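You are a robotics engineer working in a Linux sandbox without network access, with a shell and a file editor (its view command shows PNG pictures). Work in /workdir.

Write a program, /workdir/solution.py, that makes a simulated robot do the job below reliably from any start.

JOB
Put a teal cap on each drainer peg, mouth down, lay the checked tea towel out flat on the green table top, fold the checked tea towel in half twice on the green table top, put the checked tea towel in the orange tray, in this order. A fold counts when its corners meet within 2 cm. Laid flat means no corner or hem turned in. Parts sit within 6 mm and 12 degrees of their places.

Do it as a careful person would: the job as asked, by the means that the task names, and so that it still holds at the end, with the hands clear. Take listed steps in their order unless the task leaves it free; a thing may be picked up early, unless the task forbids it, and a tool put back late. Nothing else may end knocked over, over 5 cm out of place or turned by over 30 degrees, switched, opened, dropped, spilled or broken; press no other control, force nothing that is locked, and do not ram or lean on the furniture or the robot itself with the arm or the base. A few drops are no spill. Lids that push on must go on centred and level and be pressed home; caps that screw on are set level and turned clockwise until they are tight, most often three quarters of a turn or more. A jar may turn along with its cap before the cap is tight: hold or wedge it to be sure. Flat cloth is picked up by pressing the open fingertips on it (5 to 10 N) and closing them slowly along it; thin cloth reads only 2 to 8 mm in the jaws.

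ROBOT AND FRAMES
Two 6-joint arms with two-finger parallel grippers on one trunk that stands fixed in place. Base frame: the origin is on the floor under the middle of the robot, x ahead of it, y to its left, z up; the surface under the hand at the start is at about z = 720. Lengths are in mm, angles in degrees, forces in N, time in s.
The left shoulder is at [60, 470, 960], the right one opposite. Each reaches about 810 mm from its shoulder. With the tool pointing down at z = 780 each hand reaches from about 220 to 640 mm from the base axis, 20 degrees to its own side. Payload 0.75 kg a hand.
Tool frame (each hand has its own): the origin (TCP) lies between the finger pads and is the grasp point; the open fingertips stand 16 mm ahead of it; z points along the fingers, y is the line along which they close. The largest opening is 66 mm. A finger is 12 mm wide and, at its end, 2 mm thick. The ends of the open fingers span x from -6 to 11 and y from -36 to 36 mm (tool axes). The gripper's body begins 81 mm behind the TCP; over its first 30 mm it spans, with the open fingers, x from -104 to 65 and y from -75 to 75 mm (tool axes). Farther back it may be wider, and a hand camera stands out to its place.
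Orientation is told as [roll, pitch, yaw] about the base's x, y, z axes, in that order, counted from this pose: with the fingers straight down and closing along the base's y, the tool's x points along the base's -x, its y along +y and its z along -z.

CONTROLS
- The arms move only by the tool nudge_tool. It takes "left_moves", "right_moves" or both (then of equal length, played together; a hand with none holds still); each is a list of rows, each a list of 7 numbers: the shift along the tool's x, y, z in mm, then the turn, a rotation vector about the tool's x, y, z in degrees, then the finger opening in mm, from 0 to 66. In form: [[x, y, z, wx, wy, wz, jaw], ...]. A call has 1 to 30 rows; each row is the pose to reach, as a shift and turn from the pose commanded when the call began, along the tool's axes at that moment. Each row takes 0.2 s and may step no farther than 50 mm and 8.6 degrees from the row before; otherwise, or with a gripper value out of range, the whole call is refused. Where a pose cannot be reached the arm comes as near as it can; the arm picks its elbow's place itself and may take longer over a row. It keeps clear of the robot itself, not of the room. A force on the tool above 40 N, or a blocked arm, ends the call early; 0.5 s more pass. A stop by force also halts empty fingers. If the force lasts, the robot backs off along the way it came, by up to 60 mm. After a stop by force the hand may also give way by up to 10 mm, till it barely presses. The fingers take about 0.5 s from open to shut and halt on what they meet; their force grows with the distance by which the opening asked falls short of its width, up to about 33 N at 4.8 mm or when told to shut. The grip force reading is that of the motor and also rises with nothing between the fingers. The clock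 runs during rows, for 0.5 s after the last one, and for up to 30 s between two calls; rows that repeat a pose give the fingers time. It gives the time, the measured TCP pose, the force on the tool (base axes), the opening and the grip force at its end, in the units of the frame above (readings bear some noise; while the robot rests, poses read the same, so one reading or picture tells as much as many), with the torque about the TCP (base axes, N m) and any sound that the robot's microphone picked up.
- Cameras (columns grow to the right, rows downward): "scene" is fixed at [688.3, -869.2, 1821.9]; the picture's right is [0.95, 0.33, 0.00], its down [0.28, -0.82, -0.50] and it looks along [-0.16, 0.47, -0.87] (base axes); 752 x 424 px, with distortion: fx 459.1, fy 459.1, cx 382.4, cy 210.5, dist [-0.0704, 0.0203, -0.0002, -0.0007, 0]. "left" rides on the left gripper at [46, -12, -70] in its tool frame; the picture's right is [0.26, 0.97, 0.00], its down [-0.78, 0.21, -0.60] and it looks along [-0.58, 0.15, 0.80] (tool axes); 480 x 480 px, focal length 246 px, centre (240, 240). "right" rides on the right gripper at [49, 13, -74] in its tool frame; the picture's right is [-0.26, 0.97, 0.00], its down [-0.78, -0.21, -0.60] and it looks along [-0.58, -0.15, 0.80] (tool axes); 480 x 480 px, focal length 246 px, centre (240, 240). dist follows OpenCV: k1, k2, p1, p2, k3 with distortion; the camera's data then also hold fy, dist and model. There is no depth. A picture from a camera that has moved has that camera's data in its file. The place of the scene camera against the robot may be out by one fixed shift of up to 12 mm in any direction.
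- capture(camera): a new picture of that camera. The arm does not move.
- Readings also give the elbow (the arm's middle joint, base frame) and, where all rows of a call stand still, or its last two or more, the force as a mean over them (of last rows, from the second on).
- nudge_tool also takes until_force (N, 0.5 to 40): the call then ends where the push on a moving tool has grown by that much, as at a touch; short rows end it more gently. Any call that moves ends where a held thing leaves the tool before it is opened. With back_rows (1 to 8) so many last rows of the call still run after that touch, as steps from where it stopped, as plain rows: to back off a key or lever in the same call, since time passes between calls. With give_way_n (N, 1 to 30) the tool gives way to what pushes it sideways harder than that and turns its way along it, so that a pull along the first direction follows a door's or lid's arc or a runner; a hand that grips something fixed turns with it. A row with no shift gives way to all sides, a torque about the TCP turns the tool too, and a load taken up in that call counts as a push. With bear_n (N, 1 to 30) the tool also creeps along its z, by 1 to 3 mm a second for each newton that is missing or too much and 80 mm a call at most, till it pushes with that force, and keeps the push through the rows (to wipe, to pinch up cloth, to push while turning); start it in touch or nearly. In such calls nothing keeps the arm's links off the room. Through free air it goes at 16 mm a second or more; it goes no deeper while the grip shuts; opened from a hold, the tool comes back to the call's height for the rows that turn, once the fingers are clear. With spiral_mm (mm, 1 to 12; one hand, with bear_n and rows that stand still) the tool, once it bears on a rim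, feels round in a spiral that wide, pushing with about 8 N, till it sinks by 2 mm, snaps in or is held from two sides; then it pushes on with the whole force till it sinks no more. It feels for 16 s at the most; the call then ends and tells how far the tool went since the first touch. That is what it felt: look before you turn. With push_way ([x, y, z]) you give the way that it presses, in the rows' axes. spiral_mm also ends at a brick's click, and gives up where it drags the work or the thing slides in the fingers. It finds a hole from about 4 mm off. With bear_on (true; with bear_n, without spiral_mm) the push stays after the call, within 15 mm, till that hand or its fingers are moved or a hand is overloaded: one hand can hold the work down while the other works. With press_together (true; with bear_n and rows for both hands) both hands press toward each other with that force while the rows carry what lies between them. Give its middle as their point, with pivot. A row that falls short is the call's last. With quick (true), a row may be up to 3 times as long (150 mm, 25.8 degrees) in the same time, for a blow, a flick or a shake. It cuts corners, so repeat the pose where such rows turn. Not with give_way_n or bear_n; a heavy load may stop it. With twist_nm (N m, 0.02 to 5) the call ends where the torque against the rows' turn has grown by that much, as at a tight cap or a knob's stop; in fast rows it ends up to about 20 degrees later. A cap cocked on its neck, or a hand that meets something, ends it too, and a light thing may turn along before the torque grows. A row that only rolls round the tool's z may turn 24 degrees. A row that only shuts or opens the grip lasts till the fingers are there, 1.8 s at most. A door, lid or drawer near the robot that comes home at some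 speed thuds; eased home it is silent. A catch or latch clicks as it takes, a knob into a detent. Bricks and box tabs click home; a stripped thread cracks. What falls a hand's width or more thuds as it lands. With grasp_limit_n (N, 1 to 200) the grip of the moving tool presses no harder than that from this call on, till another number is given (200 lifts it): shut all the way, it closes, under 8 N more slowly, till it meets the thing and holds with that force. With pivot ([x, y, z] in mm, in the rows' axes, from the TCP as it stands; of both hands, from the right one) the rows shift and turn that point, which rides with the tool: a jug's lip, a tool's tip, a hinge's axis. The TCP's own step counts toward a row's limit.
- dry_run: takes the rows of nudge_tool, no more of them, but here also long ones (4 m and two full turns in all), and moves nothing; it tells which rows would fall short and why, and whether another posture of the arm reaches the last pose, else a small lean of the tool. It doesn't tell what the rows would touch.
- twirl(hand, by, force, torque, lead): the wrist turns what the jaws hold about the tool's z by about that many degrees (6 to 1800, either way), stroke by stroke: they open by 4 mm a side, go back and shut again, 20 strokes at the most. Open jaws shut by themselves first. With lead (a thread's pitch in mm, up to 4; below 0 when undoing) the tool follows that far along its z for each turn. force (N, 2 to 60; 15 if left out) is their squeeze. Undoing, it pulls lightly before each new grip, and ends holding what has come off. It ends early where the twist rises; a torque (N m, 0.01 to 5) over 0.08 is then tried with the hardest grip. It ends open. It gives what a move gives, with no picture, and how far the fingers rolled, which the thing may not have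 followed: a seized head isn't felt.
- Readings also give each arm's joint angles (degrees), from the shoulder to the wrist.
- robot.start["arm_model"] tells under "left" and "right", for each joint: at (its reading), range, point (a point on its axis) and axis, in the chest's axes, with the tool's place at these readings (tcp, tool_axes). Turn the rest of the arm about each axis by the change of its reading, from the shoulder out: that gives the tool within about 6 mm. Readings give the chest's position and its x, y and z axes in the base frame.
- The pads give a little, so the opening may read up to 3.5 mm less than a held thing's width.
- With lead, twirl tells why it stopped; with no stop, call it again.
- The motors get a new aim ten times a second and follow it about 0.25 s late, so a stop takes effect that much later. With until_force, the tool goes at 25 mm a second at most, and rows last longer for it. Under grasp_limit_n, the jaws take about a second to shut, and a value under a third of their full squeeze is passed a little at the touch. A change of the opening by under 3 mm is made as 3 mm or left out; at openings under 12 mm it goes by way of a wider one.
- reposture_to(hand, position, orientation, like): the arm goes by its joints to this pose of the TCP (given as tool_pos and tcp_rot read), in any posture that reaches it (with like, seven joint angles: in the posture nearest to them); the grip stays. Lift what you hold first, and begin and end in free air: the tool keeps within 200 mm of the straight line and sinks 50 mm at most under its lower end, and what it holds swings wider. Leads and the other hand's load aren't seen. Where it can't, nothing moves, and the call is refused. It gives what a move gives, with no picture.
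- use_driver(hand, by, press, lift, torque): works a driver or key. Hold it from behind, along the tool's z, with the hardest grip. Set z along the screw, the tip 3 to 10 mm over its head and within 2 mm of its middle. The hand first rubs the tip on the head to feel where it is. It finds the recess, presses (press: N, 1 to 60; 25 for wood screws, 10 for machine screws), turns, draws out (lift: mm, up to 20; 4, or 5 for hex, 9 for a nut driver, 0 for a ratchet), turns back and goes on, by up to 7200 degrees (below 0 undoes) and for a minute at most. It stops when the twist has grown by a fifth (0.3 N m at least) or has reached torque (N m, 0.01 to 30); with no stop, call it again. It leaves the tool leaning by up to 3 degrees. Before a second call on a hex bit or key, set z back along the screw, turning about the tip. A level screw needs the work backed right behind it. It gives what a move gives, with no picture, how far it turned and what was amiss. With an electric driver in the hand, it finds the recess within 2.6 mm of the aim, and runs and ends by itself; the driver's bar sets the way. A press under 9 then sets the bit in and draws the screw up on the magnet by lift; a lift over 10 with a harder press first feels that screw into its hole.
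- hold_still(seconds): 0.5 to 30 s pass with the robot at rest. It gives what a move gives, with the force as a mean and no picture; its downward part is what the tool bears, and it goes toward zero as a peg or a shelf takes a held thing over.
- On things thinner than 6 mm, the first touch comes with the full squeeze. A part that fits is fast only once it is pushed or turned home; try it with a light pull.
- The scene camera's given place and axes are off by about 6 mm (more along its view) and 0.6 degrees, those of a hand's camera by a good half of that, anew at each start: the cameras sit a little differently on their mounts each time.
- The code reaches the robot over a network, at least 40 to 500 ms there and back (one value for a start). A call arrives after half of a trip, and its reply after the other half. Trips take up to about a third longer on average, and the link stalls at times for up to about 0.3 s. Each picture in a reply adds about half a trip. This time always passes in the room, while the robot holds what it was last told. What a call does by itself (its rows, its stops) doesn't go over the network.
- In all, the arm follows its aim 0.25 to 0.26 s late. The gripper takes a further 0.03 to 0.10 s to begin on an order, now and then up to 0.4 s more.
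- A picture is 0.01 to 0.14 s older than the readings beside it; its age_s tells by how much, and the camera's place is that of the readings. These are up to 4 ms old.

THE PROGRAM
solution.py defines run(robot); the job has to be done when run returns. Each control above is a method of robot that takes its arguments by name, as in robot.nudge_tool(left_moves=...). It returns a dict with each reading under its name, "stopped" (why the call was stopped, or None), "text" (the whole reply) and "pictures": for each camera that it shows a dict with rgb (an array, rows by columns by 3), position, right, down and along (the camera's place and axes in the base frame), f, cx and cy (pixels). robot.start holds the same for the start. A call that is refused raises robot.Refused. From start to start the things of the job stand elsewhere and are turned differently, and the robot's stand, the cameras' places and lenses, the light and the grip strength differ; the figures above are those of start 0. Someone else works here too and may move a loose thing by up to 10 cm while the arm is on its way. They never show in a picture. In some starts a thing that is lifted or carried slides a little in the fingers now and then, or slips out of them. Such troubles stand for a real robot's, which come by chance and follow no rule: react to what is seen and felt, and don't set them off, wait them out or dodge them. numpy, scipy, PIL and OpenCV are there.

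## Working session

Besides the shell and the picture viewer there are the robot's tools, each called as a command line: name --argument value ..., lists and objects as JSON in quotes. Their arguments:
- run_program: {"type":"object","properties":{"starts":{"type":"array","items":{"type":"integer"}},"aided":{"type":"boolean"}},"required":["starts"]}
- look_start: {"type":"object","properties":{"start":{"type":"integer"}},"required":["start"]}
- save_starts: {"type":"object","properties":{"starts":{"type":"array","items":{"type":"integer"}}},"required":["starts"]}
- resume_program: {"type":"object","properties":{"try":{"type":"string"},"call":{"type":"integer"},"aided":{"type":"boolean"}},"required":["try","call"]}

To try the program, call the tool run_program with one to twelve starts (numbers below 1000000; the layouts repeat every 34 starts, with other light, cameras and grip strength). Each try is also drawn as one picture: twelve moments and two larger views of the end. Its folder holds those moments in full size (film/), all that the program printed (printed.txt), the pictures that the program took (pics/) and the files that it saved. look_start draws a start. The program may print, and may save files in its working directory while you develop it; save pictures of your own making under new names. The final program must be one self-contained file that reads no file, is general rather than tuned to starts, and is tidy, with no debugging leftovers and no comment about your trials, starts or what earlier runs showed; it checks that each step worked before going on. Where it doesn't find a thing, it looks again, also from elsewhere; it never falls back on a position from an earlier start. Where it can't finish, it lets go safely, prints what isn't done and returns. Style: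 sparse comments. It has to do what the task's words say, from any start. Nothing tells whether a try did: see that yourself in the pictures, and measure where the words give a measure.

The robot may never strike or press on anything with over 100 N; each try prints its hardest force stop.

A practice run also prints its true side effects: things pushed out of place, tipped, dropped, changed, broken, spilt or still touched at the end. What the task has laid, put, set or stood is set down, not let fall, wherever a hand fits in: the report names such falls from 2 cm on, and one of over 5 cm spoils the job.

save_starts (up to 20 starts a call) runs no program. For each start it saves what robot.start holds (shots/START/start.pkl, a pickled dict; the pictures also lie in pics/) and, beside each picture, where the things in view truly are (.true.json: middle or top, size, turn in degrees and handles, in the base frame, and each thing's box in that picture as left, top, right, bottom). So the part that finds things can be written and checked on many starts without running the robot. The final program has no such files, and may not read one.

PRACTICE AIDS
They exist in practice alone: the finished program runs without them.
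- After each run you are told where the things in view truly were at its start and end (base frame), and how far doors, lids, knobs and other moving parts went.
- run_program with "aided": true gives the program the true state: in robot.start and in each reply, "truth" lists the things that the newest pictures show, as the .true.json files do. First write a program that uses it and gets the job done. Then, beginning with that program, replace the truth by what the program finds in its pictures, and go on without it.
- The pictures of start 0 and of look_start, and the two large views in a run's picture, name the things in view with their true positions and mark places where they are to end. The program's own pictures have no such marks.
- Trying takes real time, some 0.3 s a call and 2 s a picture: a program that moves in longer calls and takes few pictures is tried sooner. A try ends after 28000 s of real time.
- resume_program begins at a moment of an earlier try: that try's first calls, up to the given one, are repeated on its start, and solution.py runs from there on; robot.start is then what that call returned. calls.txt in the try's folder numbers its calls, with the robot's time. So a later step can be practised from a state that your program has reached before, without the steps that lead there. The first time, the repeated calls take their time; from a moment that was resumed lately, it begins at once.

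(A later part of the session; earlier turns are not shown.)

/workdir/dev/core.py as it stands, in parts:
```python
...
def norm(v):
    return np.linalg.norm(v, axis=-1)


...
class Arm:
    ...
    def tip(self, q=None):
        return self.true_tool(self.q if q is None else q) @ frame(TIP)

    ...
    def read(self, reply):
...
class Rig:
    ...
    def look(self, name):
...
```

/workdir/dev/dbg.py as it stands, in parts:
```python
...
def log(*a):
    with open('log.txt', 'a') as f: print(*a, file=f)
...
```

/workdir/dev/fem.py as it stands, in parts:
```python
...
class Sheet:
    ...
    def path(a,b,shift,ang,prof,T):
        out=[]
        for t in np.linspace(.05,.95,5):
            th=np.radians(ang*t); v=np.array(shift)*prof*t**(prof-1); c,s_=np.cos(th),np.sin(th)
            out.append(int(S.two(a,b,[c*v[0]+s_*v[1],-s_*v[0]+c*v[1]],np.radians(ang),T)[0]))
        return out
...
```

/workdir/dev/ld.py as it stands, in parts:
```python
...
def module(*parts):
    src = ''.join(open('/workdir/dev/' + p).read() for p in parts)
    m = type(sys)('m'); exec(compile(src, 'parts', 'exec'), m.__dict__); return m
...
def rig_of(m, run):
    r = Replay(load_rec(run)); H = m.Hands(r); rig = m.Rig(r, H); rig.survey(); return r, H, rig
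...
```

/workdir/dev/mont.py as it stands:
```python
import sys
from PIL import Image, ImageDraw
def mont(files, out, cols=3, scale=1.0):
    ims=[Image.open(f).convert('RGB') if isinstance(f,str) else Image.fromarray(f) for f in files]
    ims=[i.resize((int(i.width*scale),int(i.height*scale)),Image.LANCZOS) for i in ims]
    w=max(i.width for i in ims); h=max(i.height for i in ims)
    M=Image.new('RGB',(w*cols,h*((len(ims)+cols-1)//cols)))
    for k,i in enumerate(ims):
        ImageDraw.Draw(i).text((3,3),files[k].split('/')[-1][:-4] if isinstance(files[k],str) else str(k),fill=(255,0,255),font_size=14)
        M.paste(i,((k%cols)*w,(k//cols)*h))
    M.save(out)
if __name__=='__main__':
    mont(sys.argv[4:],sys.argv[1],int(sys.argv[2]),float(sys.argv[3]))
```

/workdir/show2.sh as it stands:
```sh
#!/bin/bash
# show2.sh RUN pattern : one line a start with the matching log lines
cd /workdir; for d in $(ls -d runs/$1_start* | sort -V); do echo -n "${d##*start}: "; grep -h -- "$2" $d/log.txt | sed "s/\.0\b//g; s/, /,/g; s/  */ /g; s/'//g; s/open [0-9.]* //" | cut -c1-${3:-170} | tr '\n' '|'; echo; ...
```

```bash
cd /workdir; cat dev/caps.py
```

```text
# ---------------------------------------------------------------- caps

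CAP_RADIUS, CAP_HEIGHT = 14., 13.
PEG_TOP, PEG_RADIUS, PEG_PITCH = 764., 9., 49.5
SEAT_Z = PEG_TOP + 1.2 - CAP_HEIGHT / 2
DRAINER_SIZE, DRAINER_Z = (260., 60.), 740.
RIMS = np.array([[*13.5 * heading(a), z] for a in range(0, 360, 10) for z in (-6., 6.2)])
LEVEL, IN_HAND, ANYHOW = [20, 20, .01, .01, .01], [5, 1, .7, .01, .01], [20, 20, 20, 60, 60]


def cap_edges(view, T, reach):
    """Points on the outline of a cap at T that the view can see, and the teal edges near them."""
    ends = RIMS[cv2.convexHull(view.project(apply(T, RIMS)).astype(np.float32), returnPoints=False)[:, 0]]
    sides = np.roll(ends, -1, 0) - ends
    counts = np.maximum(norm(sides) // 2.3, 1).astype(int)
    points = np.concatenate([a + np.outer(np.arange(.5, n) / n, side) for a, side, n in zip(ends, sides, counts)])
    uv, inward = view.normals(apply(T, points), unit(np.repeat(sides, counts, 0)) @ T[:3, :3].T)
    scale = view.f[0] / norm(T[:3, 3] - view.T[:3, 3])
    found, rise = steepest(view.cool, uv, inward, np.ceil(reach * scale))
    seen = view.sees(apply(T, points))
    return points[seen], found[seen], inward[seen] / scale, rise[seen] > .15


def fit_cap(views, T, spread):
    """The pose near T that fits a cap's outline in the views, and the share of the outline that they confirm."""
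    guess, x = T, np.zeros(5)

    def posed(x):
        return guess @ nudged([*x * spread, 0])

    def misses(x):
        return np.concatenate([((view.project(apply(posed(x), points)) - found) * inward).sum(1)
                               for view, (points, found, inward, _) in zip(views, edges)])

    for reach in (6, 4, 2.5, 2):
        edges = [cap_edges(view, posed(x), reach) for view in views]
        clear = np.concatenate([e[3] for e in edges])
        if clear.sum() < 10:
            return guess, 0.
        for _ in range(3):
            r = misses(x)
            J = np.transpose([(misses(x + 1e-3 * d) - r) / 1e-3 for d in np.eye(5)])
            w = clear / (1 + (3 * r / reach) ** 2)
            x = x - np.linalg.solve(J.T @ (w[:, None] * J) + np.eye(5), J.T @ (w * r) + x)
    return posed(x), np.mean(clear / (1 + misses(x) ** 4))


def hollowness(view, T):
    """How much darker than its border the middle of the cap's upper face looks."""
    def shade(radius):
        ring = apply(T, at_height(radius * heading(np.arange(0, 360, 15)).T, CAP_HEIGHT / 2))
        return sample(view.smooth[..., 1], view.project(ring))
    return 1 - np.percentile(shade(6), 30) / max(np.percentile(shade(12.5), 60), 1)


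def teal_spots(view):
    return [pixels(blob).mean(0) for blob in blobs(morph(morph(view.teal, cv2.MORPH_CLOSE, 3), cv2.MORPH_OPEN, 1), 25)]


def peg_likeness(views, plan):
    """High where the views agree on a light disc, or a cap, at the height of the pegs' tops."""
    offsets = np.stack(np.meshgrid(*[np.arange(-12, 12.1, plan.step)] * 2), -1)
    ring = np.exp(-(norm(offsets) - PEG_RADIUS) ** 2 / 1.5)
    ring /= ring.sum()
    total, weight = 0., .3
    for view in views:
        shade, seen = plan.of(view, np.log(view.smooth.sum(2) + 10), PEG_TOP)
        slope = np.stack(np.gradient(shade, plan.step)[::-1], -1) / .03
        slope *= (seen / np.maximum(norm(slope), 1))[..., None]
        total = total - sum(cv2.filter2D(slope[..., k], -1, ring * unit(offsets)[..., k]) for k in (0, 1))
        weight = weight + cv2.filter2D(seen.astype(np.float32), -1, ring)
    return total / weight


def peg_row(place):
    return place[..., None, :2] + PEG_PITCH * np.arange(-2, 3)[:, None] * heading(place[..., 2]).T[..., None, :]


def find_pegs(views, area):
    plan = Plan(area, 30, 1.)
    likeness = peg_likeness(views, plan)
    peaks = (likeness == cv2.dilate(likeness, disc(6))) & (likeness > .2)
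    places = np.array([[*p, a] for p in plan.points[peaks] for a in np.arange(0, 180, .5)]).reshape(-1, 3)
    if not len(places):
        return None, 0.
    best = places[plan.at(likeness, peg_row(places)).sum(1).argmax()]
    best = minimize(lambda x: -plan.at(likeness, peg_row(best + x)).sum(), np.zeros(3), method='Powell').x + best
    return peg_row(best), plan.at(likeness, peg_row(best))


class Caps:
    LOOKOUTS = [([40, 40, 185], 15, -15), ([110, 0, 150], 15, -15), ([-30, 0, 170], 15, -15), ([40, -130, 190], 15, -10),
                ([30, 200, 220], 15, -15), ([220, 0, 230], 15, -5)]

    def __init__(self, hands, rig):
        self.hands, self.rig, self.arm = hands, rig, hands['right']
        self.pegs = None

    def locate_pegs(self):
        views = [v for v in self.rig.views if v.name == 'right']
        for offset, yaw, lean in self.LOOKOUTS:
            self.pegs, likeness = find_pegs(views, rectangle(self.rig.board, BOARD_SIZE))
            if np.min(likeness) > .25:
                return
            views.append(self.look_from(offset, yaw, lean))
        raise Trouble('the pegs are not in sight')

    def follow_pegs(self, view, free):
        """Shifts the row to where this view shows its free pegs; False if it does not show them."""
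        plan = Plan(self.pegs, 25, .5)
        likeness = peg_likeness([view], plan)
        pegs = self.pegs[free]
        pegs = pegs[view.sees(at_height(pegs, PEG_TOP))]
        shifts = np.array(list(itertools.product(np.arange(-4, 4.1, .25), repeat=2)))
        score = plan.at(likeness, pegs + shifts[:, None]).sum(1) / max(len(pegs), 1)
        if score.max() > .2:
            self.pegs = self.pegs + .7 * shifts[score.argmax()]
        return score.max() > .2

    def look_from(self, offset, yaw, lean):
        self.hands.move('right', pose(at_height(self.rig.board, TABLE_Z) + offset, yaw, lean), 40, 66)
        return self.rig.look('right')

    def floor(self, xy):
        drainer = np.r_[self.pegs[2], bearing(self.pegs[4] - self.pegs[0])]
        for place, size, z in ((drainer, DRAINER_SIZE, DRAINER_Z), (self.rig.board, BOARD_SIZE, BOARD_Z),
                               (self.rig.tray, TRAY_SIZE, TRAY_Z)):
            if depth_inside(xy, rectangle(place, size)) > 0:
                return z
        return TABLE_Z

    def covered(self, view):
        """The pegs whose tops are teal in this view."""
        tops = at_height(self.pegs[:, None] + 5 * heading(np.arange(0, 360, 30)).T, PEG_TOP + 1)
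        teal = sample(view.teal.astype(np.float32), view.project(tops)) * view.sees(tops)
        return set(np.flatnonzero(teal.mean(1) > .6).tolist())

    def loose_in(self, view):
        """The middles of the caps that lie mouth down off the pegs."""
        loose = []
        for spot in teal_spots(view):
            if norm(self.pegs - view.ground(spot, PEG_TOP)).min() > CAP_RADIUS:
                z = self.floor(view.ground(spot, BOARD_Z + CAP_HEIGHT)) + CAP_HEIGHT / 2
                T, share = fit_cap([view], frame(at_height(view.ground(spot, z + 5), z)), LEVEL)
                if share > .55 and hollowness(view, T) < .2:
                    loose.append(T[:3, 3])
        return loose

    def take_stock(self):
        capped, loose = set(), []
        for lookout in self.LOOKOUTS:
            view = self.look_from(*lookout)
            capped |= self.covered(view)
            loose += [c for c in self.loose_in(view) if all(norm(c - known) > 15 for known in loose)]
            if len(capped) + len(loose) >= len(self.pegs):
                break
        return [i for i in range(len(self.pegs)) if i not in capped], loose

    def roomy_yaw(self, cap, others):
        """The way to close on a cap that keeps the open fingers farthest from everything else."""
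        def room(yaw):
            fingers = cap[:2] + np.outer([-24, 24], heading(yaw + 90))
            clear = [norm(fingers - p[:2]).min() - CAP_RADIUS for p in [*others, *self.pegs] if norm(p[:2] - cap[:2]) > 15]
            step = max(self.floor(p + d) for p in fingers for d in rectangle(np.zeros(3), (12, 12))) > cap[2] - 5.5
            return min(*clear, 15) - 20 * step - abs(yaw) / 30
        return max(range(-90, 91, 10), key=room)

    def pick(self, cap, others):
        for _ in range(3):
            yaw = self.roomy_yaw(cap, others)
            self.hands.move('right', pose(cap + 52 * UP, yaw), 30, 46)
            others = self.loose_in(self.rig.look('right'))
            if not others:
                return False
            before, cap = cap, min(others, key=lambda c: norm(c - cap))
            if norm(cap - before) < 8:
                break
        else:
            return False
        self.hands.move('right', pose(cap + 13 * UP, yaw), 15, settle=1.2)
        seen = self.loose_in(self.rig.look('right'))
        if any(norm(c - cap) < 4 for c in seen):
            self.hands.move('right', pose(cap - 3 * UP, yaw), 8, settle=1.2)
            self.hands.set_jaws({'right': 0}, grasp_limit_n=15)
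            if self.holding():
                return True
        self.let_go()
        return False

    def holding(self):
        return 21 < self.arm.width < 31

    def let_go(self):
        self.hands.set_jaws({'right': 42}, 3)
        self.hands.rise(['right'], 45)

    def held(self, view):
        """The pose of the cap in the hand, in the fingertips' frame."""
        usual = frame([0, 0, -3], np.diag([-1., 1., -1.]))
        T, share = fit_cap([view], self.arm.tip() @ usual, IN_HAND)
        return np.linalg.inv(self.arm.tip()) @ T if share > .45 else usual

    def put(self, peg, free):
        lifted = self.arm.tip()
        lifted[2, 3] = PEG_TOP + 14
        self.hands.follow({'right': [lifted, pose([*self.pegs[peg] + [18, 0], PEG_TOP + 16])]}, 20)
        for _ in range(4):
            view = self.rig.look('right')
            if not self.holding():
                break
            self.follow_pegs(view, free)
            seat = frame([*self.pegs[peg], SEAT_Z]) @ np.linalg.inv(self.held(view))
            self.hands.move('right', shifted(seat, 16 * UP), 8, settle=1.2)
            self.hands.move('right', shifted(seat, 5 * UP), 3)
            if self.arm.tip()[2, 3] < seat[2, 3] + 8:
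                self.hands.move('right', shifted(self.arm.tip(), (seat[2, 3] - self.arm.tip()[2, 3]) * UP), 4)
                break
            self.hands.rise(['right'], 10)
        self.let_go()

    def run(self):
        self.hands.park('left')
        self.locate_pegs()
        for _ in range(12):
            free, loose = self.take_stock()
            if not free:
                return
            if not loose:
                raise Trouble('no loose cap is in sight')
            cap = min(loose, key=lambda c: norm(c[:2] - self.pegs[free[0]]))
            if self.pick(cap, loose):
                self.put(free[0], free)
        raise Trouble('the caps do not stay on the pegs')
```

```bash
cd /workdir; ./show2.sh 041 "FOUND\| crease \|raised\|clamped\|lifted" 110; echo; ./show2.sh 041 " down \|laid\|PACKET\|taken\| rim \| in \| end \[\[" 75; cat dev/ld.py
```

```text
1: FOUND {} theta -21 corner [1,3] bend [8,-149] [[0,0,1],[15,2,3]]| crease [[0,0,1],[14,1,3]] 2.2| raised [[-5,-1,1],[9,0,4]] 65.7| clamped [[4,1,20],[17,-4,28]] 2.5| lifted [[1,-3,57],[16,-7,62]] 133|
2: FOUND {skim: -1,lift: 18} theta -19 corner [3,2] bend [1,-154] [[0,0,1],[14,-1,3]]| crease [[-4,-4,1],[10,-3,3]] 2| raised [[-10,-5,1],[4,-5,3]] 66| clamped [[-1,-3,19],[12,-7,31]] 2.4| lifted [[-2,-6,55],[11,-10,65]] 120|
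3: FOUND {c: 42,gc: 24,deep: 20} theta -20 corner [-1,1] bend [8,-153] [[0,0,1],[14,1,3]]| crease [[0,0,1],[13,2,3]] 1.9| raised [[-5,2,1],[8,2,4]] 65.6| clamped [[14,2,28],[22,-1,32]] 2.6| lifted [[11,0,63],[18,-4,67]] 127|
4: FOUND {c: 42,gc: 24,skim: 1,lift: 34,flat: 25} theta -19 corner [2,2] bend [7,-150] [[0,0,1],[15,1,3]]| crease [[0,1,1],[14,2,3]] 2.2| raised [[-4,5,1],[10,5,3]] 66| clamped [[9,4,27],[22,1,32]] 2.6| lifted [[6,1,62],[20,-3,68]] 127|
5: FOUND {roll: 20,follow: 1} theta -20 corner [-1,1] bend [5,-155] [[0,0,1],[13,0,3]]| crease [[-1,-1,1],[12,-1,3]] 2| raised [[-5,1,1],[8,2,3]] 65.5| clamped [[4,1,21],[16,-4,31]] 2.4| lifted [[2,-3,57],[15,-7,66]] 124|
6: FOUND {roll: 20,skim: -1,rise: 18,angle: 68} theta -20 corner [0,1] bend [6,-154] [[0,0,1],[12,0,3]]| crease [[0,0,1],[12,0,3]] 2| raised [[-1,4,1],[10,4,3]] 65.9| clamped [[11,3,30],[23,-1,34]] 2.7| lifted [[9,0,63],[22,-4,68]] 122|
7: FOUND {c: 42,tilt: 25,roll: 20,gc: 24,deep: 12} theta -22 corner [-3,0] bend [3,-154] [[0,0,1],[14,1,3]]| crease [[-1,0,1],[13,1,3]] 2.4| raised [[-5,4,1],[8,4,3]] 66| clamped [[10,2,28],[22,-1,31]] 2.1| lifted [[9,0,62],[21,-2,66]] 136|
8: FOUND {c: 42,tilt: 25,gc: 24,rise: 8,rim: 80} theta -20 corner [-4,-1] bend [-4,-156] [[0,0,1],[14,1,3]]| crease [[-2,-1,1],[13,0,3]] 2| raised [[-9,-1,1],[4,-2,3]] 66.1| clamped [[2,-2,23],[14,-8,32]] 2.6| lifted [[0,-6,59],[12,-12,68]] 116|
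9: FOUND {theta: -25,c: 46,rim: 80,angle: 85} theta -26 corner [-2,0] bend [-1,-154] [[0,0,1],[13,0,3]]| crease [[-2,-1,1],[13,-1,3]] 2.1| raised [[-9,-1,1],[4,-1,3]] 66| clamped [[-1,-2,23],[11,-7,30]] 2.5| lifted [[-4,-6,60],[9,-10,65]] 108|
10: FOUND {theta: -25,c: 46,scoop: 13,deep: 20,lift: 34,flat: 25} theta -28 corner [0,2] bend [7,-151] [[0,0,1],[1| crease [[0,-1,1],[13,0,3]] 1.9| raised [[-2,0,1],[11,0,4]] 66| clamped [[12,-1,25],[23,-3,29]] 2.9| lifted [[8,-4,59],[20,-8,64]] 123|
11: FOUND {h: 65,give: 18,c: 50,tilt: 25,scoop: 8} theta -20 corner [1,3] bend [11,-150] [[0,0,1],[14,1,3]]| crease [[0,-1,1],[14,1,3]] 2.2| raised [[-9,-8,1],[4,-7,3]] 65.9| clamped [[9,-2,28],[24,-8,29]] 3.2| lifted [[8,-7,63],[22,-12,63]] 109|
15: FOUND {c: 44,give: 8,d0: 10,lift: 18,deep: 20} theta -21 corner [-1,3] bend [1,-155] [[0,0,1],[12,-1,3]]| crease [[-1,0,1],[12,0,3]] 1.9| raised [[-9,-5,1],[4,-5,3]] 65.9| clamped [[9,-1,27],[17,-4,31]] 2.2| lifted [[6,-4,62],[14,-8,66]] 117|

1:  down [[4,-7,27],[-19,-4,25],[-12,-2,1]]| laid [[4,5,2],[-11,3,4],[-14,-1,1]]|PACKET [-1,-2] 72 [[4,7,2],[-10,4,4],[-14,0,1]]| taken [[4,6,1],[-9,3,4],[-14,0,1]] 3.4 [-89,547]| rim [[7,6,1],[-8,4,4],[-14,0,1]] 3.4 [-75,242]| in [[3,12,6],[-7,8,6],[-17,2,5]] 3.4 [-77,98]| end [[2,12,6],[-7,8,6],[-18,2,5]] 66 [-77,97]|
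2:  down [[4,-8,28],[-19,-6,31],[-14,-1,1]]| laid [[9,0,1],[-6,0,3],[-14,-1,1]]|PACKET [4,8] 66 [[8,1,1],[-5,0,3],[-13,0,1]]| taken [[9,3,1],[-5,0,3],[-12,0,1]] 3.2 [-76,540]| rim [[10,2,1],[-5,0,3],[-14,0,1]] 3.2 [-83,228]| in [[4,9,6],[-6,4,6],[-17,0,5]] 3.2 [-83,81]| end [[5,9,6],[-5,4,6],[-17,0,5]] 65.6 [-83,80]|
3:  !! 52 nudge_tool [stopped in row 8 (right hand): the held thing left the t| down [[-10,-2,32],[-26,0,31],[-13,2,1]]| laid [[3,4,3],[-10,6,3],[-12,1,1]]|PACKET [1,2] 68 [[2,5,4],[-9,7,3],[-12,2,1]]| taken [[-1,7,3],[-10,7,3],[-12,2,1]] 8.6 [-77,536]| rim [[-9,11,4],[-11,6,3],[-13,0,1]] 8.6 [-90,224]| in [[-14,15,9],[-12,7,7],[-14,2,5]] 8.6 [-86,84]| end [[-14,14,9],[-12,6,7],[-14,1,5]] 65.9 [-86,84]|
4:  down [[-12,-3,37],[-31,-2,33],[-13,-2,1]]| laid [[-6,6,4],[-20,11,2],[-13,-2,1]]|PACKET [-1,-2] 72 [[-7,10,4],[-19,14,1],[-14,0,1]]|PACKET [-1,-2] 72 [[-8,10,5],[-20,12,1],[-14,0,1]]|PACKET [-1,-2] 72 [[-8,10,5],[-20,12,1],[-13,-1,1]]| taken [[-7,10,5],[-20,12,1],[-14,0,1]] 2.5 [-88,559]| rim [[-4,11,3],[-18,12,1],[-14,-1,1]] 2.5 [-72,245]| in [[-10,18,8],[-19,14,6],[-17,2,5]] 2.4 [-66,109]| end [[-11,18,8],[-18,14,6],[-17,2,5]] 66 [-66,109]|
5:  down [[0,-9,32],[-20,-5,31],[-13,-1,1]]| laid [[0,0,4],[-13,5,4],[-14,0,1]]|PACKET [-2,-6] 67 [[-1,3,5],[-13,5,4],[-14,-1,1]]|PACKET [-1,-3] 68 [[-5,5,6],[-13,5,4],[-13,-1,1]]| taken [[-5,5,6],[-12,6,4],[-13,-1,1]] 2.8 [-116,553]| rim [[-8,8,6],[-12,6,4],[-13,0,1]] 2.8 [-65,252]| in [[-13,10,10],[-13,5,8],[-14,3,5]] 2.8 [-67,106]| end [[-13,10,10],[-13,5,8],[-14,3,5]] 66 [-67,106]|
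6:  !! 50 nudge_tool [stopped in row 8 (right hand): the held thing left the t| down [[-12,-7,35],[-28,-5,33],[-11,-1,1]]| laid [[-4,2,5],[-16,5,4],[-11,-1,1]]|PACKET [0,-1] 64 [[-4,4,6],[-14,6,4],[-12,1,1]]| taken [[-4,4,6],[-15,7,4],[-13,1,1]] 2.3 [-108,594]| rim [[-9,5,7],[-15,6,4],[-12,0,1]] 2.3 [-62,262]| in [[-13,11,10],[-15,8,8],[-13,2,5]] 2.3 [-65,114]| end [[-13,11,10],[-15,9,8],[-13,2,5]] 65.9 [-66,114]|
7:  down [[-14,0,29],[-32,-4,32],[-13,-3,1]]| laid [[-2,8,5],[-15,10,3],[-13,-2,1]]|PACKET [-1,-2] 70 [[-2,10,4],[-13,11,3],[-13,0,1]]| taken [[-4,13,3],[-13,11,3],[-12,-1,1]] 9 [-78,540]| rim [[-9,15,4],[-14,10,3],[-13,-2,1]] 2.4 [-90,238]| in [[-14,20,7],[-13,13,6],[-16,0,5]] 2.4 [-83,98]| end [[-13,19,7],[-13,13,6],[-16,0,5]] 66 [-83,97]|
8:  down [[-4,0,28],[-26,1,28],[-13,1,1]]| laid [[-1,8,4],[-16,10,4],[-12,1,1]]|PACKET [-1,-4] 70 [[-3,10,5],[-15,11,4],[-12,2,1]]| taken [[-3,10,5],[-15,11,4],[-12,2,1]] 2.9 [-80,539]| rim [[-10,16,6],[-14,11,4],[-12,2,1]] 2.6 [-67,265]| in [[-13,18,9],[-14,11,8],[-13,4,5]] 2.6 [-67,101]| end [[-13,18,9],[-14,11,8],[-12,4,5]] 66.1 [-67,101]|
9:  down [[6,-28,30],[-15,-29,27],[-13,0,1]]| laid [[17,-26,1],[-7,-20,4],[-12,-1,1]]|PACKET [-1,-3] 81 [[17,-28,1],[-6,-21,3],[-12,0,1]]| taken [[18,-28,1],[-5,-21,3],[-12,0,1]] 3.8 [-101,526]| rim [[21,-29,1],[-2,-23,3],[-13,-1,1]] 3.8 [-83,248]| in [[17,-23,5],[3,-24,6],[-17,0,5]] 3.8 [-81,90]| end [[16,-23,6],[3,-24,6],[-17,0,5]] 66 [-79,-4]|
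10:  down [[-10,-10,34],[-30,-8,29],[-12,-2,1]]| laid [[-7,-2,11],[-25,-1,4],[-12,-2,1]]|PACKET [1,2] 69 [[-8,1,3],[-25,2,4],[-13,-1,1]]|PACKET [0,0] 70 [[-8,1,4],[-25,1,4],[-13,0,1]]| taken [[-7,2,4],[-24,3,4],[-12,0,1]] 1.6 [-131,603]| rim [[-8,2,3],[-25,3,4],[-12,0,1]] 1.5 [-62,260]| in [[-10,7,10],[-17,2,8],[-9,2,5]] 1.5 [-55,117]| end [[-10,7,10],[-17,2,8],[-9,2,5]] 65.7 [-55,117]|
11:  down [[-8,-14,36],[-30,-11,28],[-12,-2,1]]| laid [[-4,-2,6],[-28,-3,5],[-12,-2,1]]|PACKET [1,2] 68 [[-3,0,4],[-26,-2,4],[-12,-3,1]]| taken [[-3,0,4],[-26,-2,4],[-12,-3,1]] 2.9 [-136,587]| rim [[-3,-2,4],[-26,-4,5],[-11,-4,1]] 2.5 [-83,250]| in [[-10,2,9],[-21,-4,8],[-11,-2,5]] 2.5 [-83,101]| end [[-10,2,9],[-21,-4,8],[-11,-2,5]] 65.9 [-83,101]|
15:  down [[-9,-5,29],[-22,-6,30],[-11,1,1]]| laid [[1,3,3],[-10,3,3],[-11,0,1]]|PACKET [-1,-3] 70 [[0,5,3],[-9,4,3],[-11,1,1]]| taken [[1,4,3],[-9,4,3],[-11,1,1]] 3.5 [-78,548]| rim [[-5,11,4],[-9,4,3],[-11,2,1]] 3.2 [-72,251]| in [[-10,14,8],[-9,4,8],[-10,3,5]] 3.2 [-64,110]| end [[-10,14,8],[-9,4,8],[-10,3,5]] 65.9 [-64,110]|
"""offline: rebuild the rig from a try's record"""
import sys, os, pickle, importlib.util, numpy as np, cv2
sys.path.insert(0, '/workdir/dev')
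from mont import mont
def module(*parts):
    src = ''.join(open('/workdir/dev/' + p).read() for p in parts)
    m = type(sys)('m'); exec(compile(src, 'parts', 'exec'), m.__dict__); return m
def load_rec(p):
    f = open('/workdir/runs/%s/rec.pkl' % p, 'rb'); R = []
    while True:
        try: R.append(pickle.load(f))
        except EOFError: return R
class Replay:
    def __init__(s, R): s.R = R; s.n = 0; s.start = R[0][2]
    def __getattr__(s, name):
        def call(**kw):
            s.n += 1; assert s.R[s.n][0] == name, (s.n, name, s.R[s.n][0]); return s.R[s.n][2]
        return call
def rig_of(m, run):
    r = Replay(load_rec(run)); H = m.Hands(r); rig = m.Rig(r, H); rig.survey(); return r, H, rig
def views_of(m, r, H, rig):
    """all later pictures: (call, view, truth)"""
    out = []
    while r.n + 1 < len(r.R):
        name, kw, q = r.R[r.n + 1]
        if name == 'capture': v = rig.look(kw['camera']); out.append((r.n, v, q.get('truth')))
        else:
            r.n += 1
            if 'left_width' in q:
                for a in H.arms.values(): a.read(q)
    return out
```

```bash
cd /workdir; cat > dev/flap.py <<'EOF'
import sys, re; sys.path.insert(0,'/workdir/dev')
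from ld import *
m=module('core.py','cloth.py')
def one(run):
    r,H,rig=rig_of(m,run); L=open('/workdir/runs/%s/log.txt'%run).read()
    board=next(np.array(t['centre'][:2]) for t in r.start['truth'] if t['name']=='draining board'); off=np.r_[rig.board[:2]-board,0]
    n0=int(re.findall(r'lifted .* (\d+)',L)[-1]); out=[]
    while r.n + 1 < len(r.R) and len(out) < 8:
        name, kw, q = r.R[r.n + 1]
        if name == 'capture' and r.n >= n0-4 and kw['camera']=='left':
            v = rig.look('left'); t=q.get('truth')
            C=np.array(next(x for x in t if 'towel' in x['name'])['own_corners'])+off
            out.append((r.n-n0,C,H['left'].tip(v.q),v.T,v.rgb,v.pale,v.hidden,v.f,v.centre,v.felt_bright))
        else:
            r.n += 1
            if 'left_width' in q:
                for a in H.arms.values(): a.read(q)
    return out
runs=['%s_start%s'%(sys.argv[1],s) for s in sys.argv[2:]]
R={k:one(k) for k in runs}; pickle.dump(R,open('/tmp/flap.pkl','wb'))
for k in R: print(k,[o[0] for o in R[k]])
EOF
time OMP_NUM_THREADS=1 OPENBLAS_NUM_THREADS=1 timeout 550 python3 dev/flap.py 041 1 2 3 4 5 6 7 8 9 10 11 15
```

```text
041_start1 [-2, 0, 3, 6, 13, 16, 21, 25]
041_start2 [-2, 0, 3, 6, 8, 11, 16, 20]
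041_start3 [-2, 0, 3, 6, 12, 15, 20, 24]
041_start4 [-2, 0, 3, 6, 9, 12, 17, 21]
041_start5 [-2, 0, 3, 6, 10, 13, 18, 22]
041_start6 [-2, 0, 3, 6, 11, 14, 19, 23]
041_start7 [-2, 0, 3, 6, 13, 16, 21, 25]
041_start8 [-2, 0, 3, 6, 13, 16, 21, 25]
041_start9 [-2, 0, 3, 6, 13, 16, 21, 25]
041_start10 [-2, 0, 3, 6, 9, 12, 17, 21]
041_start11 [-2, 0, 3, 6, 9, 12, 17, 21]
041_start15 [-2, 0, 3, 6, 10, 13, 18, 22]
real	1m5.144s
user	1m3.081s
sys	0m1.653s
```

```bash
cd /workdir; cat > dev/flap2.py <<'EOF'
import sys, pickle, numpy as np, cv2
R=pickle.load(open('/tmp/flap.pkl','rb')); tiles=[]
np.set_printoptions(precision=0,suppress=True)
for k,O in R.items():
    row=[]
    for n,C,T,cam,rgb,pale,hidden,f,c,fb in O:
        if n not in (-2,0): continue
        loc=(C-T[:3,3])@T[:3,:3]; i=np.argsort(np.linalg.norm(loc,axis=1))[:2]
        im=np.clip(rgb*(90/fb),0,255).astype(np.uint8).copy()
        for p in C[i]:
            l=(p-cam[:3,3])@cam[:3,:3]; uv=l[:2]/l[2]*f+c; cv2.circle(im,tuple(int(x) for x in uv),4,(255,0,0),1)
        print(k,n,loc[i].tolist().__repr__() if 0 else np.round(loc[i]).astype(int).tolist())
        if n==-2: tiles.append(cv2.resize(im[40:400,60:420],(300,300),interpolation=cv2.INTER_AREA))
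cv2.imwrite('v/m.png',np.vstack([np.hstack(tiles[i:i+4]) for i in range(0,12,4)])[...,::-1])
EOF
python3 dev/flap2.py
```

```text
041_start1 -2 [[13, -4, -20], [26, 5, -19]]
041_start1 0 [[12, -4, -19], [26, 3, -19]]
041_start2 -2 [[18, -4, -23], [31, 8, -19]]
041_start2 0 [[18, -4, -23], [31, 7, -20]]
041_start3 -2 [[4, -1, -28], [12, 3, -28]]
041_start3 0 [[4, -2, -28], [12, 4, -29]]
041_start4 -2 [[9, 0, -28], [21, 6, -27]]
041_start4 0 [[8, -1, -28], [22, 6, -27]]
041_start5 -2 [[12, -3, -25], [25, 8, -23]]
041_start5 0 [[11, -3, -25], [24, 6, -22]]
041_start6 -2 [[6, -1, -28], [18, 4, -29]]
041_start6 0 [[6, -2, -29], [18, 5, -29]]
041_start7 -2 [[3, -1, -26], [15, 3, -27]]
041_start7 0 [[3, -1, -27], [16, 4, -27]]
041_start8 -2 [[12, -3, -25], [24, 7, -24]]
041_start8 0 [[13, -3, -25], [24, 7, -24]]
041_start9 -2 [[16, -2, -21], [29, 6, -21]]
041_start9 0 [[16, -3, -21], [29, 4, -21]]
041_start10 -2 [[6, -1, -23], [18, 4, -23]]
041_start10 0 [[7, -2, -23], [19, 4, -23]]
041_start11 -2 [[8, -3, -18], [23, 2, -23]]
041_start11 0 [[9, -2, -18], [24, 1, -22]]
041_start15 -2 [[9, -3, -23], [17, 2, -23]]
041_start15 0 [[10, -3, -23], [17, 3, -24]]
```

View /workdir/v/m.png

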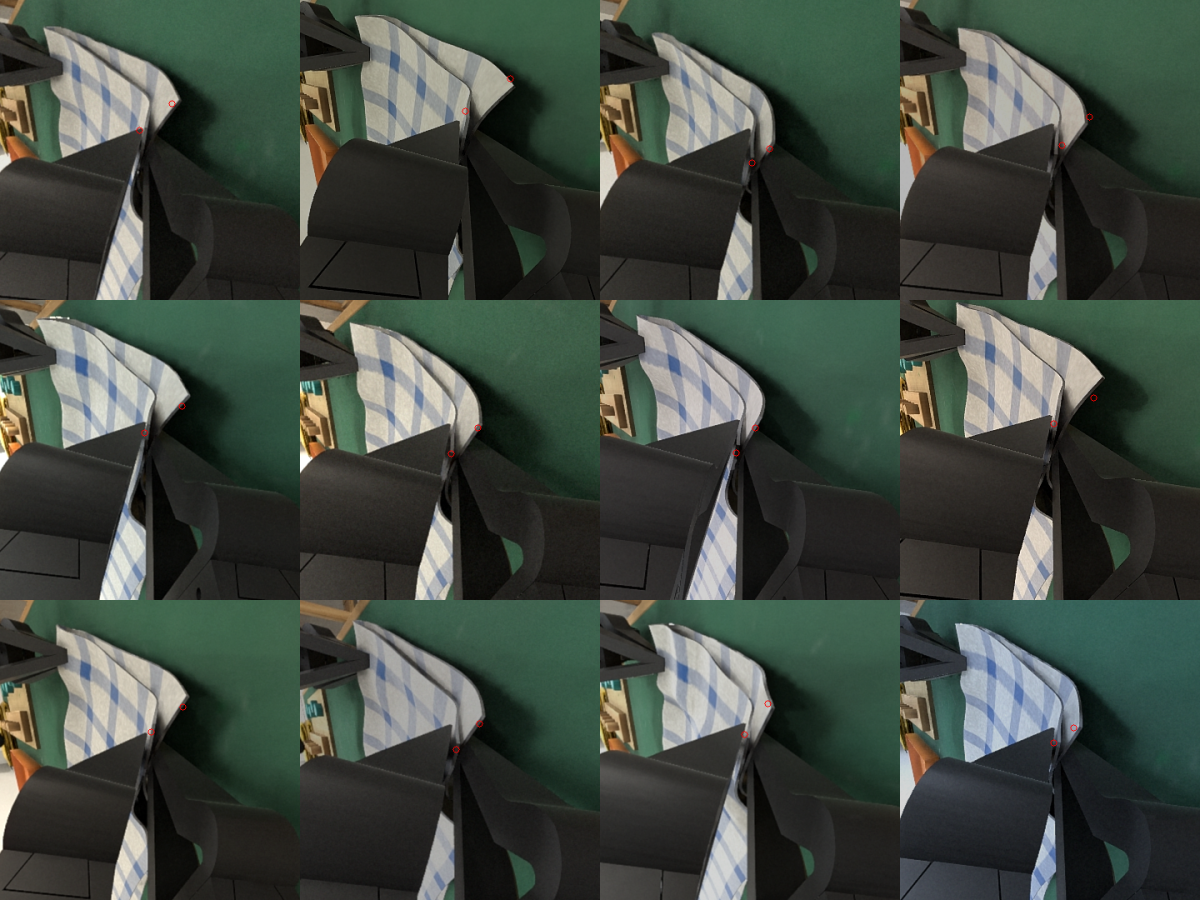

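```bash
cd /workdir
grep -h "lifted" runs/040_start{3,9,11,15,1,2}/log.txt | cut -c1-120; cat dev/pics.py; grep -n "lifted" -B6 -A3 dev/x10.py | head -60
```

```text
    lifted [[22, 18], [25, -15]] z [1 6] tip [27, -26] 0.0
    lifted [[-2, 2], [12, -14]] z [ 1 56] tip [28, -23] 1.6
    lifted [[-2, 8], [7, -17]] z [ 1 60] tip [23, -30] 1.8
    lifted [[-9, -8], [3, -20]] z [1 4] tip [25, -23] 0.0
    lifted [[31, -18], [16, -15]] z [58 65] tip [26, -30] 3.1
    lifted [[7, -9], [11, -11]] z [63 65] tip [27, -25] 2.4
"""pics.py out cols size x0,y0,x1,y1 run:call[,call] ... : crops of recorded pictures; run: alone lists the captures"""
import sys; sys.path.insert(0,'/workdir/dev')
from ld import *
if sys.argv[1]=='ls':
    for run in sys.argv[2:]:
        print(run, ' '.join('%d%s'%(n,kw['camera'][0]) for n,(name,kw,q) in enumerate(load_rec(run)) if name=='capture' and n>20))
    sys.exit()
out,cols,size=sys.argv[1],int(sys.argv[2]),int(sys.argv[3]); box=list(map(int,sys.argv[4].split(','))); T=[]
for spec in sys.argv[5:]:
    run,calls=spec.split(':'); R=load_rec(run)
    if calls[0]=='-': calls=','.join(str(n) for n in eval('np.array([n for n,r in enumerate(R) if r[1].get("camera")=="left"])[np.r_[%s]]'%calls.replace('~',':')))
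    for n in calls.split(','):
        name,kw,q=R[int(n)]; im=q['pictures'][kw['camera']]['rgb'][box[1]:box[3],box[0]:box[2]]
        im=np.clip(im*(215/np.percentile(im,97)),0,255).astype(np.uint8)
        im=cv2.resize(im,(size,size*(box[3]-box[1])//(box[2]-box[0])),interpolation=cv2.INTER_CUBIC)[...,::-1].copy()
        if os.environ.get('ROT'): im=cv2.rotate(im,cv2.ROTATE_90_CLOCKWISE if os.environ['ROT']=='1' else cv2.ROTATE_90_COUNTERCLOCKWISE)
        cv2.putText(im,run[9:]+':'+n,(3,14),0,.45,(255,0,255),1); T.append(im)
while len(T)%cols: T.append(T[0]*0)
cv2.imwrite(out,np.vstack([np.hstack(T[i:i+cols]) for i in range(0,len(T),cols)]))
152-    self.clamp(hand, spot, floor[hand] + 3, -n, slope)
153-    held = H[hand].tip(); shot(self.rig, hand, held[:3, 3], 120); where('one')
154-    tips = {s: H[s].tip()[:2, 3] for s in SIDES}; log('    span', ri(norm(tips[hand] - tips[other])))
155-    tips[other] = tips[other] + 6 * n
156-    def both(way, u=u):
157-        return {s: [aslant(at_height(tips[s] + a * u, TABLE_Z + h), self.pointing(s, tips[s] + a * u, -j * across(u), 18), slope, min(flip, 170 + 8 * (j > 0))) for a, h, flip, slope in way] for s, j in zip(SIDES, (1, -1))}
158:    H.follow(both([(0, 50, 0, 38)]), 12); shot(self.rig, hand); where('lifted')
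159-    if V.get('stop') or min(np.array(zs())[i[:2]]) < 20: raise Trouble('stop')
160-    middle = (tips['left'] + tips['right']) / 2; local = {s: np.array([(p - middle) @ u, (p - middle) @ n]) for s, p in tips.items()}
161-    theta = bearing(u); turned = V.get('turned', 0); top = np.array([296, middle[1] + 231 * (u[1] - heading(theta * .4)[1])]) if turned else None
```

```bash
cd /workdir; python3 dev/pics.py v/m.png 3 400 0,0,480,480 040_start3:-1~0 040_start9:-1~0 040_start11:-1~0 040_start15:-1~0 041_start3:$(grep -o "lifted.* [0-9]*$" runs/041_start3/log.txt | awk '{print $NF}') 041_start2:$(grep -o "lifted.* [0-9]*$" runs/041_start2/log.txt | awk '{print $NF}')
```

```text
(no output)
```

View /workdir/v/m.png

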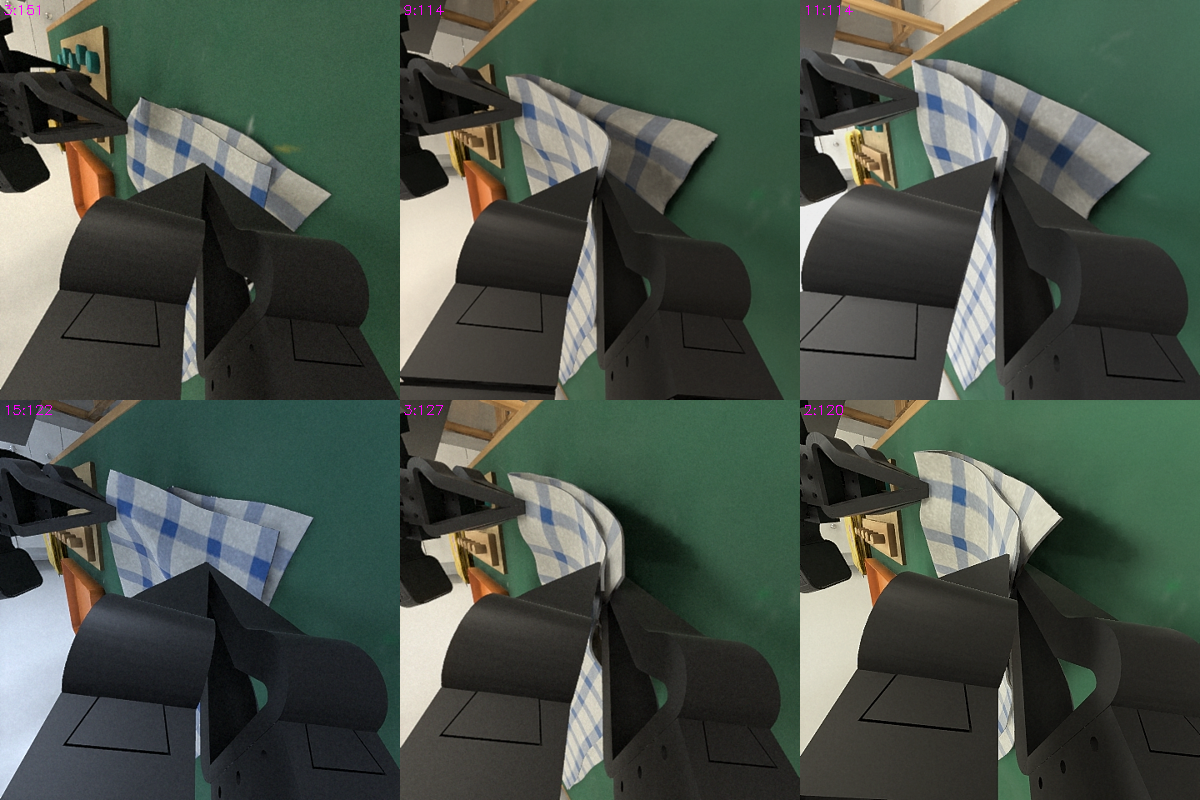

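```bash
cd /workdir; ./show2.sh 041 "high guess\|low was" 100; ./show2.sh 041 "scoop floor" 120 | cut -d'|' -f3- ; cat dev/fake2.py
```

```text
1:  high guess [1,-16] found [-2,-2] end [-7,-149]| low was [-2,-2] found [-4,4]|
2:  high guess [7,-21] found [1,2] end [-2,-151]| low was [1,2] found [1,2]|
3:  high guess [-10,-18] found [-5,-1] end [-2,-149]| low was [-5,-1] found [-5,4]|
4:  high guess [-4,-24] found [0,-3] end [-8,-159]| low was [0,-3] found [1,-1]|
5:  high guess [-4,-23] found [-7,-8] end [-10,-155]| low was [-8,-8] found [-4,0]|
6:  high guess [-2,-12] found [-2,-3] end [-5,-155]| low was [-2,-4] found [-3,-1]|
7:  high guess [-14,-23] found [-5,3] end [-7,-162]| low was [-4,3] found [-6,1]|
8:  high guess [-5,-22] found [-9,8] end [-16,-149]| low was [-9,7] found [-8,3]|
9:  high guess [0,-25] found None end None| low was [1,-25] found None|
10:  high guess [-5,-19] found None end None| low was [-5,-19] found [-4,1]|
11:  high guess [-1,-8] found [0,-9] end [-1,-154]| low was [-1,-9] found [-2,1]|
15:  high guess [0,-9] found [-2,-4] end [-5,-151]| low was [-2,-4] found [-4,2]|
 scoop floor 0.6 miss [0.9,-0.2,0.7] F [-8,-8,5] [[4,7,2],[-10,4,4],[-14,0,1]]| scoop floor 0.6 miss [-0.5,-2.9,-9.5] F [8,6,-7] [[4,7,2],[-10,4,4],[-14,0,1]]|
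 scoop floor 4.1 miss [-0.9,0.1,-0.7] F [-6,-8,6] [[8,1,1],[-5,0,3],[-13,0,1]]| scoop floor 4.1 miss [-1.4,0.8,-5.5] F [6,5,-4] [[9,2,1],[-4,0,3],[-12,0,1]]|
 scoop floor 1.5 miss [0.6,-0.4,-1.1] F [-7,-7,5] [[2,5,4],[-9,7,3],[-12,2,1]]| scoop floor 1.5 miss [-2.5,-1.7,-10.1] F [7,7,-7] [[2,5,4],[-9,7,3],[-12,2,1]]|
 scoop floor 0.5 miss [1.3,-0.4,-0] F [-8,-8,4] [[-8,10,4],[-20,12,1],[-15,-1,1]]| scoop floor 0.5 miss [-2.9,-1,-9.9] F [8,8,-8] [[-7,9,4],[-20,12,1],[-13,-1,1]]| scoop floor 0.8 miss [1.2,-1.5,0.6] F [-7,-7,5] [[-8,10,5],[-20,12,1],[-13,-1,1]]| scoop floor 0.8 miss [-3,-1.1,-8.2] F [8,8,-8] [[-8,10,5],[-19,13,1],[-13,-1,1]]| scoop floor 0.8 miss [-0.7,-1.8,-1.7] F [-6,-7,5] [[-8,10,5],[-19,13,1],[-13,-1,1]]| scoop floor 0.8 miss [-3.8,-0.7,-11.1] F [8,6,-9] [[-8,10,5],[-19,13,1],[-13,-1,1]]|
 scoop floor 0.1 miss [-0.5,-0.3,-0.2] F [-8,-6,4] [[-1,3,5],[-12,6,4],[-13,-1,1]]| scoop floor 0.1 miss [-2.4,-2.4,-8.5] F [6,6,-8] [[-1,3,5],[-12,6,4],[-13,-1,1]]| scoop floor 0.1 miss [-0,0,-0.7] F [-7,-5,5] [[-5,5,6],[-12,6,4],[-13,-1,1]]| scoop floor 0.1 miss [-1.7,-1.8,-8.5] F [7,5,-6] [[-5,5,6],[-12,6,4],[-13,-1,1]]|
 scoop floor 0.7 miss [0.1,2.2,0.2] F [-6,-7,5] [[-4,4,6],[-15,7,4],[-13,1,1]]| scoop floor 0.7 miss [-0.7,-0.5,-9.9] F [5,6,-6] [[-4,4,6],[-15,7,4],[-13,1,1]]|
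 scoop floor 2.6 miss [0.4,-1.4,-0.1] F [-6,-7,4] [[-2,10,4],[-13,11,3],[-13,0,1]]| scoop floor 2.6 miss [-1.2,-2.5,-9.7] F [8,7,-7] [[-2,10,4],[-13,11,3],[-13,0,1]]|
 scoop floor 4.5 miss [-1,-0.1,-0.1] F [-7,-7,5] [[-3,10,5],[-15,11,4],[-12,2,1]]| scoop floor 4.5 miss [-3.1,-1,-10.6] F [8,6,-8] [[-3,10,5],[-15,11,4],[-12,2,1]]|
 scoop floor 1.8 miss [1.6,-1.2,-0.5] F [-9,-8,5] [[17,-28,1],[-6,-21,3],[-12,0,1]]| scoop floor 1.8 miss [-2.5,-1.4,-10.8] F [7,5,-6] [[17,-28,1],[-6,-21,3],[-12,0,1]]|
 scoop floor 2.1 miss [1.6,-0.6,0.8] F [-8,-7,4] [[-7,2,3],[-24,2,4],[-12,0,1]]| scoop floor 2.1 miss [-1.5,-2.3,-10.6] F [9,7,-8] [[-8,1,3],[-25,1,4],[-13,-1,1]]| scoop floor 2.1 miss [1.3,0.6,1.6] F [-9,-7,4] [[-8,2,4],[-25,2,4],[-13,0,1]]| scoop floor 2.1 miss [-2.3,-0.9,-8.6] F [8,7,-7] [[-7,2,4],[-24,3,4],[-12,0,1]]|
 scoop floor -0.6 miss [2.1,-0.3,1.3] F [-5,-4,5] [[-3,0,4],[-26,-2,4],[-12,-3,1]]| scoop floor -0.6 miss [-1.4,-2.3,-9.6] F [8,6,-8] [[-3,0,4],[-26,-2,4],[-12,-3,1]]|
 scoop floor 0.5 miss [2.4,0.7,2.3] F [-7,-6,4] [[1,4,3],[-9,4,3],[-11,1,1]]| scoop floor 0.5 miss [0.9,-0.9,-3.3] F [6,5,-4] [[1,4,3],[-9,4,3],[-11,1,1]]|
# offline kinematic test of fold_across + put_in_tray with ideal perception. usage: fake2.py TRY [angle]
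import sys, os, runpy, numpy as np, pickle, traceback
base = sys.argv[1]; ang = float(sys.argv[2]) if len(sys.argv) > 2 else 8
d = '/tmp/fake_start' + base.split('start')[-1]; os.makedirs(d, exist_ok=True); os.chdir(d); os.system('rm -f *.txt *.jpg')
G = {}; exec(compile(open('/workdir/solution.py').read(), 'solution.py', 'exec'), G)
R = G['load_rec']('/workdir/runs/%s/rec.pkl' % base)
class Fake:
    Refused = RuntimeError
    def __init__(s):
        s.old = R[:20]; s.start = R[0][2]; s.t = 0
        s.arms = {k: G['Arm'](k, s.start) for k in G['SIDES']}
        s.last = dict([r[2] for r in s.old if 'left_width' in r[2]][-1])
        for a in s.arms.values(): a.read(s.last)
        s.lo = {k: np.full(6, 999.) for k in s.arms}; s.hi = {k: np.full(6, -999.) for k in s.arms}
    def capture(s, camera): return [r[2] for r in s.old if r[1].get('camera') == camera][-1]
    def nudge_tool(s, **k):
        for side, a in s.arms.items():
            if side + '_moves' in k:
                T0 = a.chain(a.q)[0]; prev = np.zeros(6); assert len(k[side + '_moves']) <= 30; n = len(k[side + '_moves'])
                for r in k[side + '_moves']:
                    assert np.linalg.norm(np.array(r[:3]) - prev[:3]) <= 50 and 0 <= r[6] <= 66, r
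                    assert np.linalg.norm(G['rotvec'](G['turn'](prev[3:6]).T @ G['turn'](r[3:6]))) <= 8.6, r
                    prev = np.array(r[:6]); q0 = a.q; a.q = a.solve(T0 @ G['nudged'](r), a.q, True)
                    if np.abs(a.q - q0).max() > 22: print('fast joint', side, q0.round(), a.q.round())
                    s.lo[side] = np.minimum(s.lo[side], a.q); s.hi[side] = np.maximum(s.hi[side], a.q)
                s.last[side + '_joint angles'] = np.insert(a.q, 2, 0); s.last[side + '_tool_pos'] = a.chain(a.q)[0][:3, 3]; s.last[side + '_width'] = max(r[6], 2.3)
        s.t += .2 * n + .7; s.last['stopped'] = None; s.last['text'] = ''
        return dict(s.last)
F = Fake(); spy = G['Spy'](F); G['SPY'].append(spy); H = G['Hands'](spy); rig = G['Rig'](spy, H)
cache = '/tmp/cal_%s.pkl' % base
if os.path.exists(cache):
    x, rig.tray = pickle.load(open(cache, 'rb')); rig.unpack(x); spy.n = 19
    for a in H.arms.values(): a.read(F.last); a.aim = a.q.copy()
else:
    rig.survey(); pickle.dump((rig.packed(), rig.tray), open(cache, 'wb'))
tw = G['Towel'](H, rig); rect = G['rectangle']; print('near', round(tw.near), 'beside', round(tw.beside))
class C:
    def __init__(s, p): s.p = np.array(p, float); s.p[2] = (s.p[2] + 60) % 180 - 60; s.points = s.p[None, :2]
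    def fit(s, size): return s.p.copy()
    def change(s, o): return 0
state = [C([400, tw.beside + 325, 90])]
def inspect(self, *a):
    x, y = np.clip(state[0].p[0] - 60, 320, 480), state[0].p[1]
    H.follow({s: [H[s].eased(G['pose'](p, 0, -10))] for s, p in (('left', [x, y + 140, 900]), ('right', [x, min(y - 140, -60), 900]))}, 40); return state[0]
T = G['Towel']; T.inspect = inspect; T.glance = lambda s: state[0]
sw = T.swivel
def swivel(self, cloth, place, goal, *a):
    sw(self, cloth, place, goal, *a); state[0] = C(goal + [0, 0, ang - 8])
T.swivel = swivel
def outline(self, size, cloth=None):
    p = state[0].p; a = G['wrap'](p[2], 90); return state[0], rect([*p[:2], a], size if abs(p[2]) < 45 else size[::-1])
T.outline = outline
class CC:
    def __init__(s, *a): pass
    def corner_near(s, g, d, w): return g
    def edge(s, p, w): return p + 40 * w
G['Cloth'] = CC; rig.look = lambda k: None; G['peek'] = lambda *a: True; T.both_layers = lambda *a: True
try:
    state[0] = C([400, tw.beside + 325, 90]); tw.fold_across(); print('t', F.t); state[0] = C([440, 55, -20 + ang - 8]); tw.put_in_tray(); print('t', F.t)
except Exception: print(traceback.format_exc()[-700:])
for k in F.lo: print(k, F.lo[k].round(), F.hi[k].round())
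```

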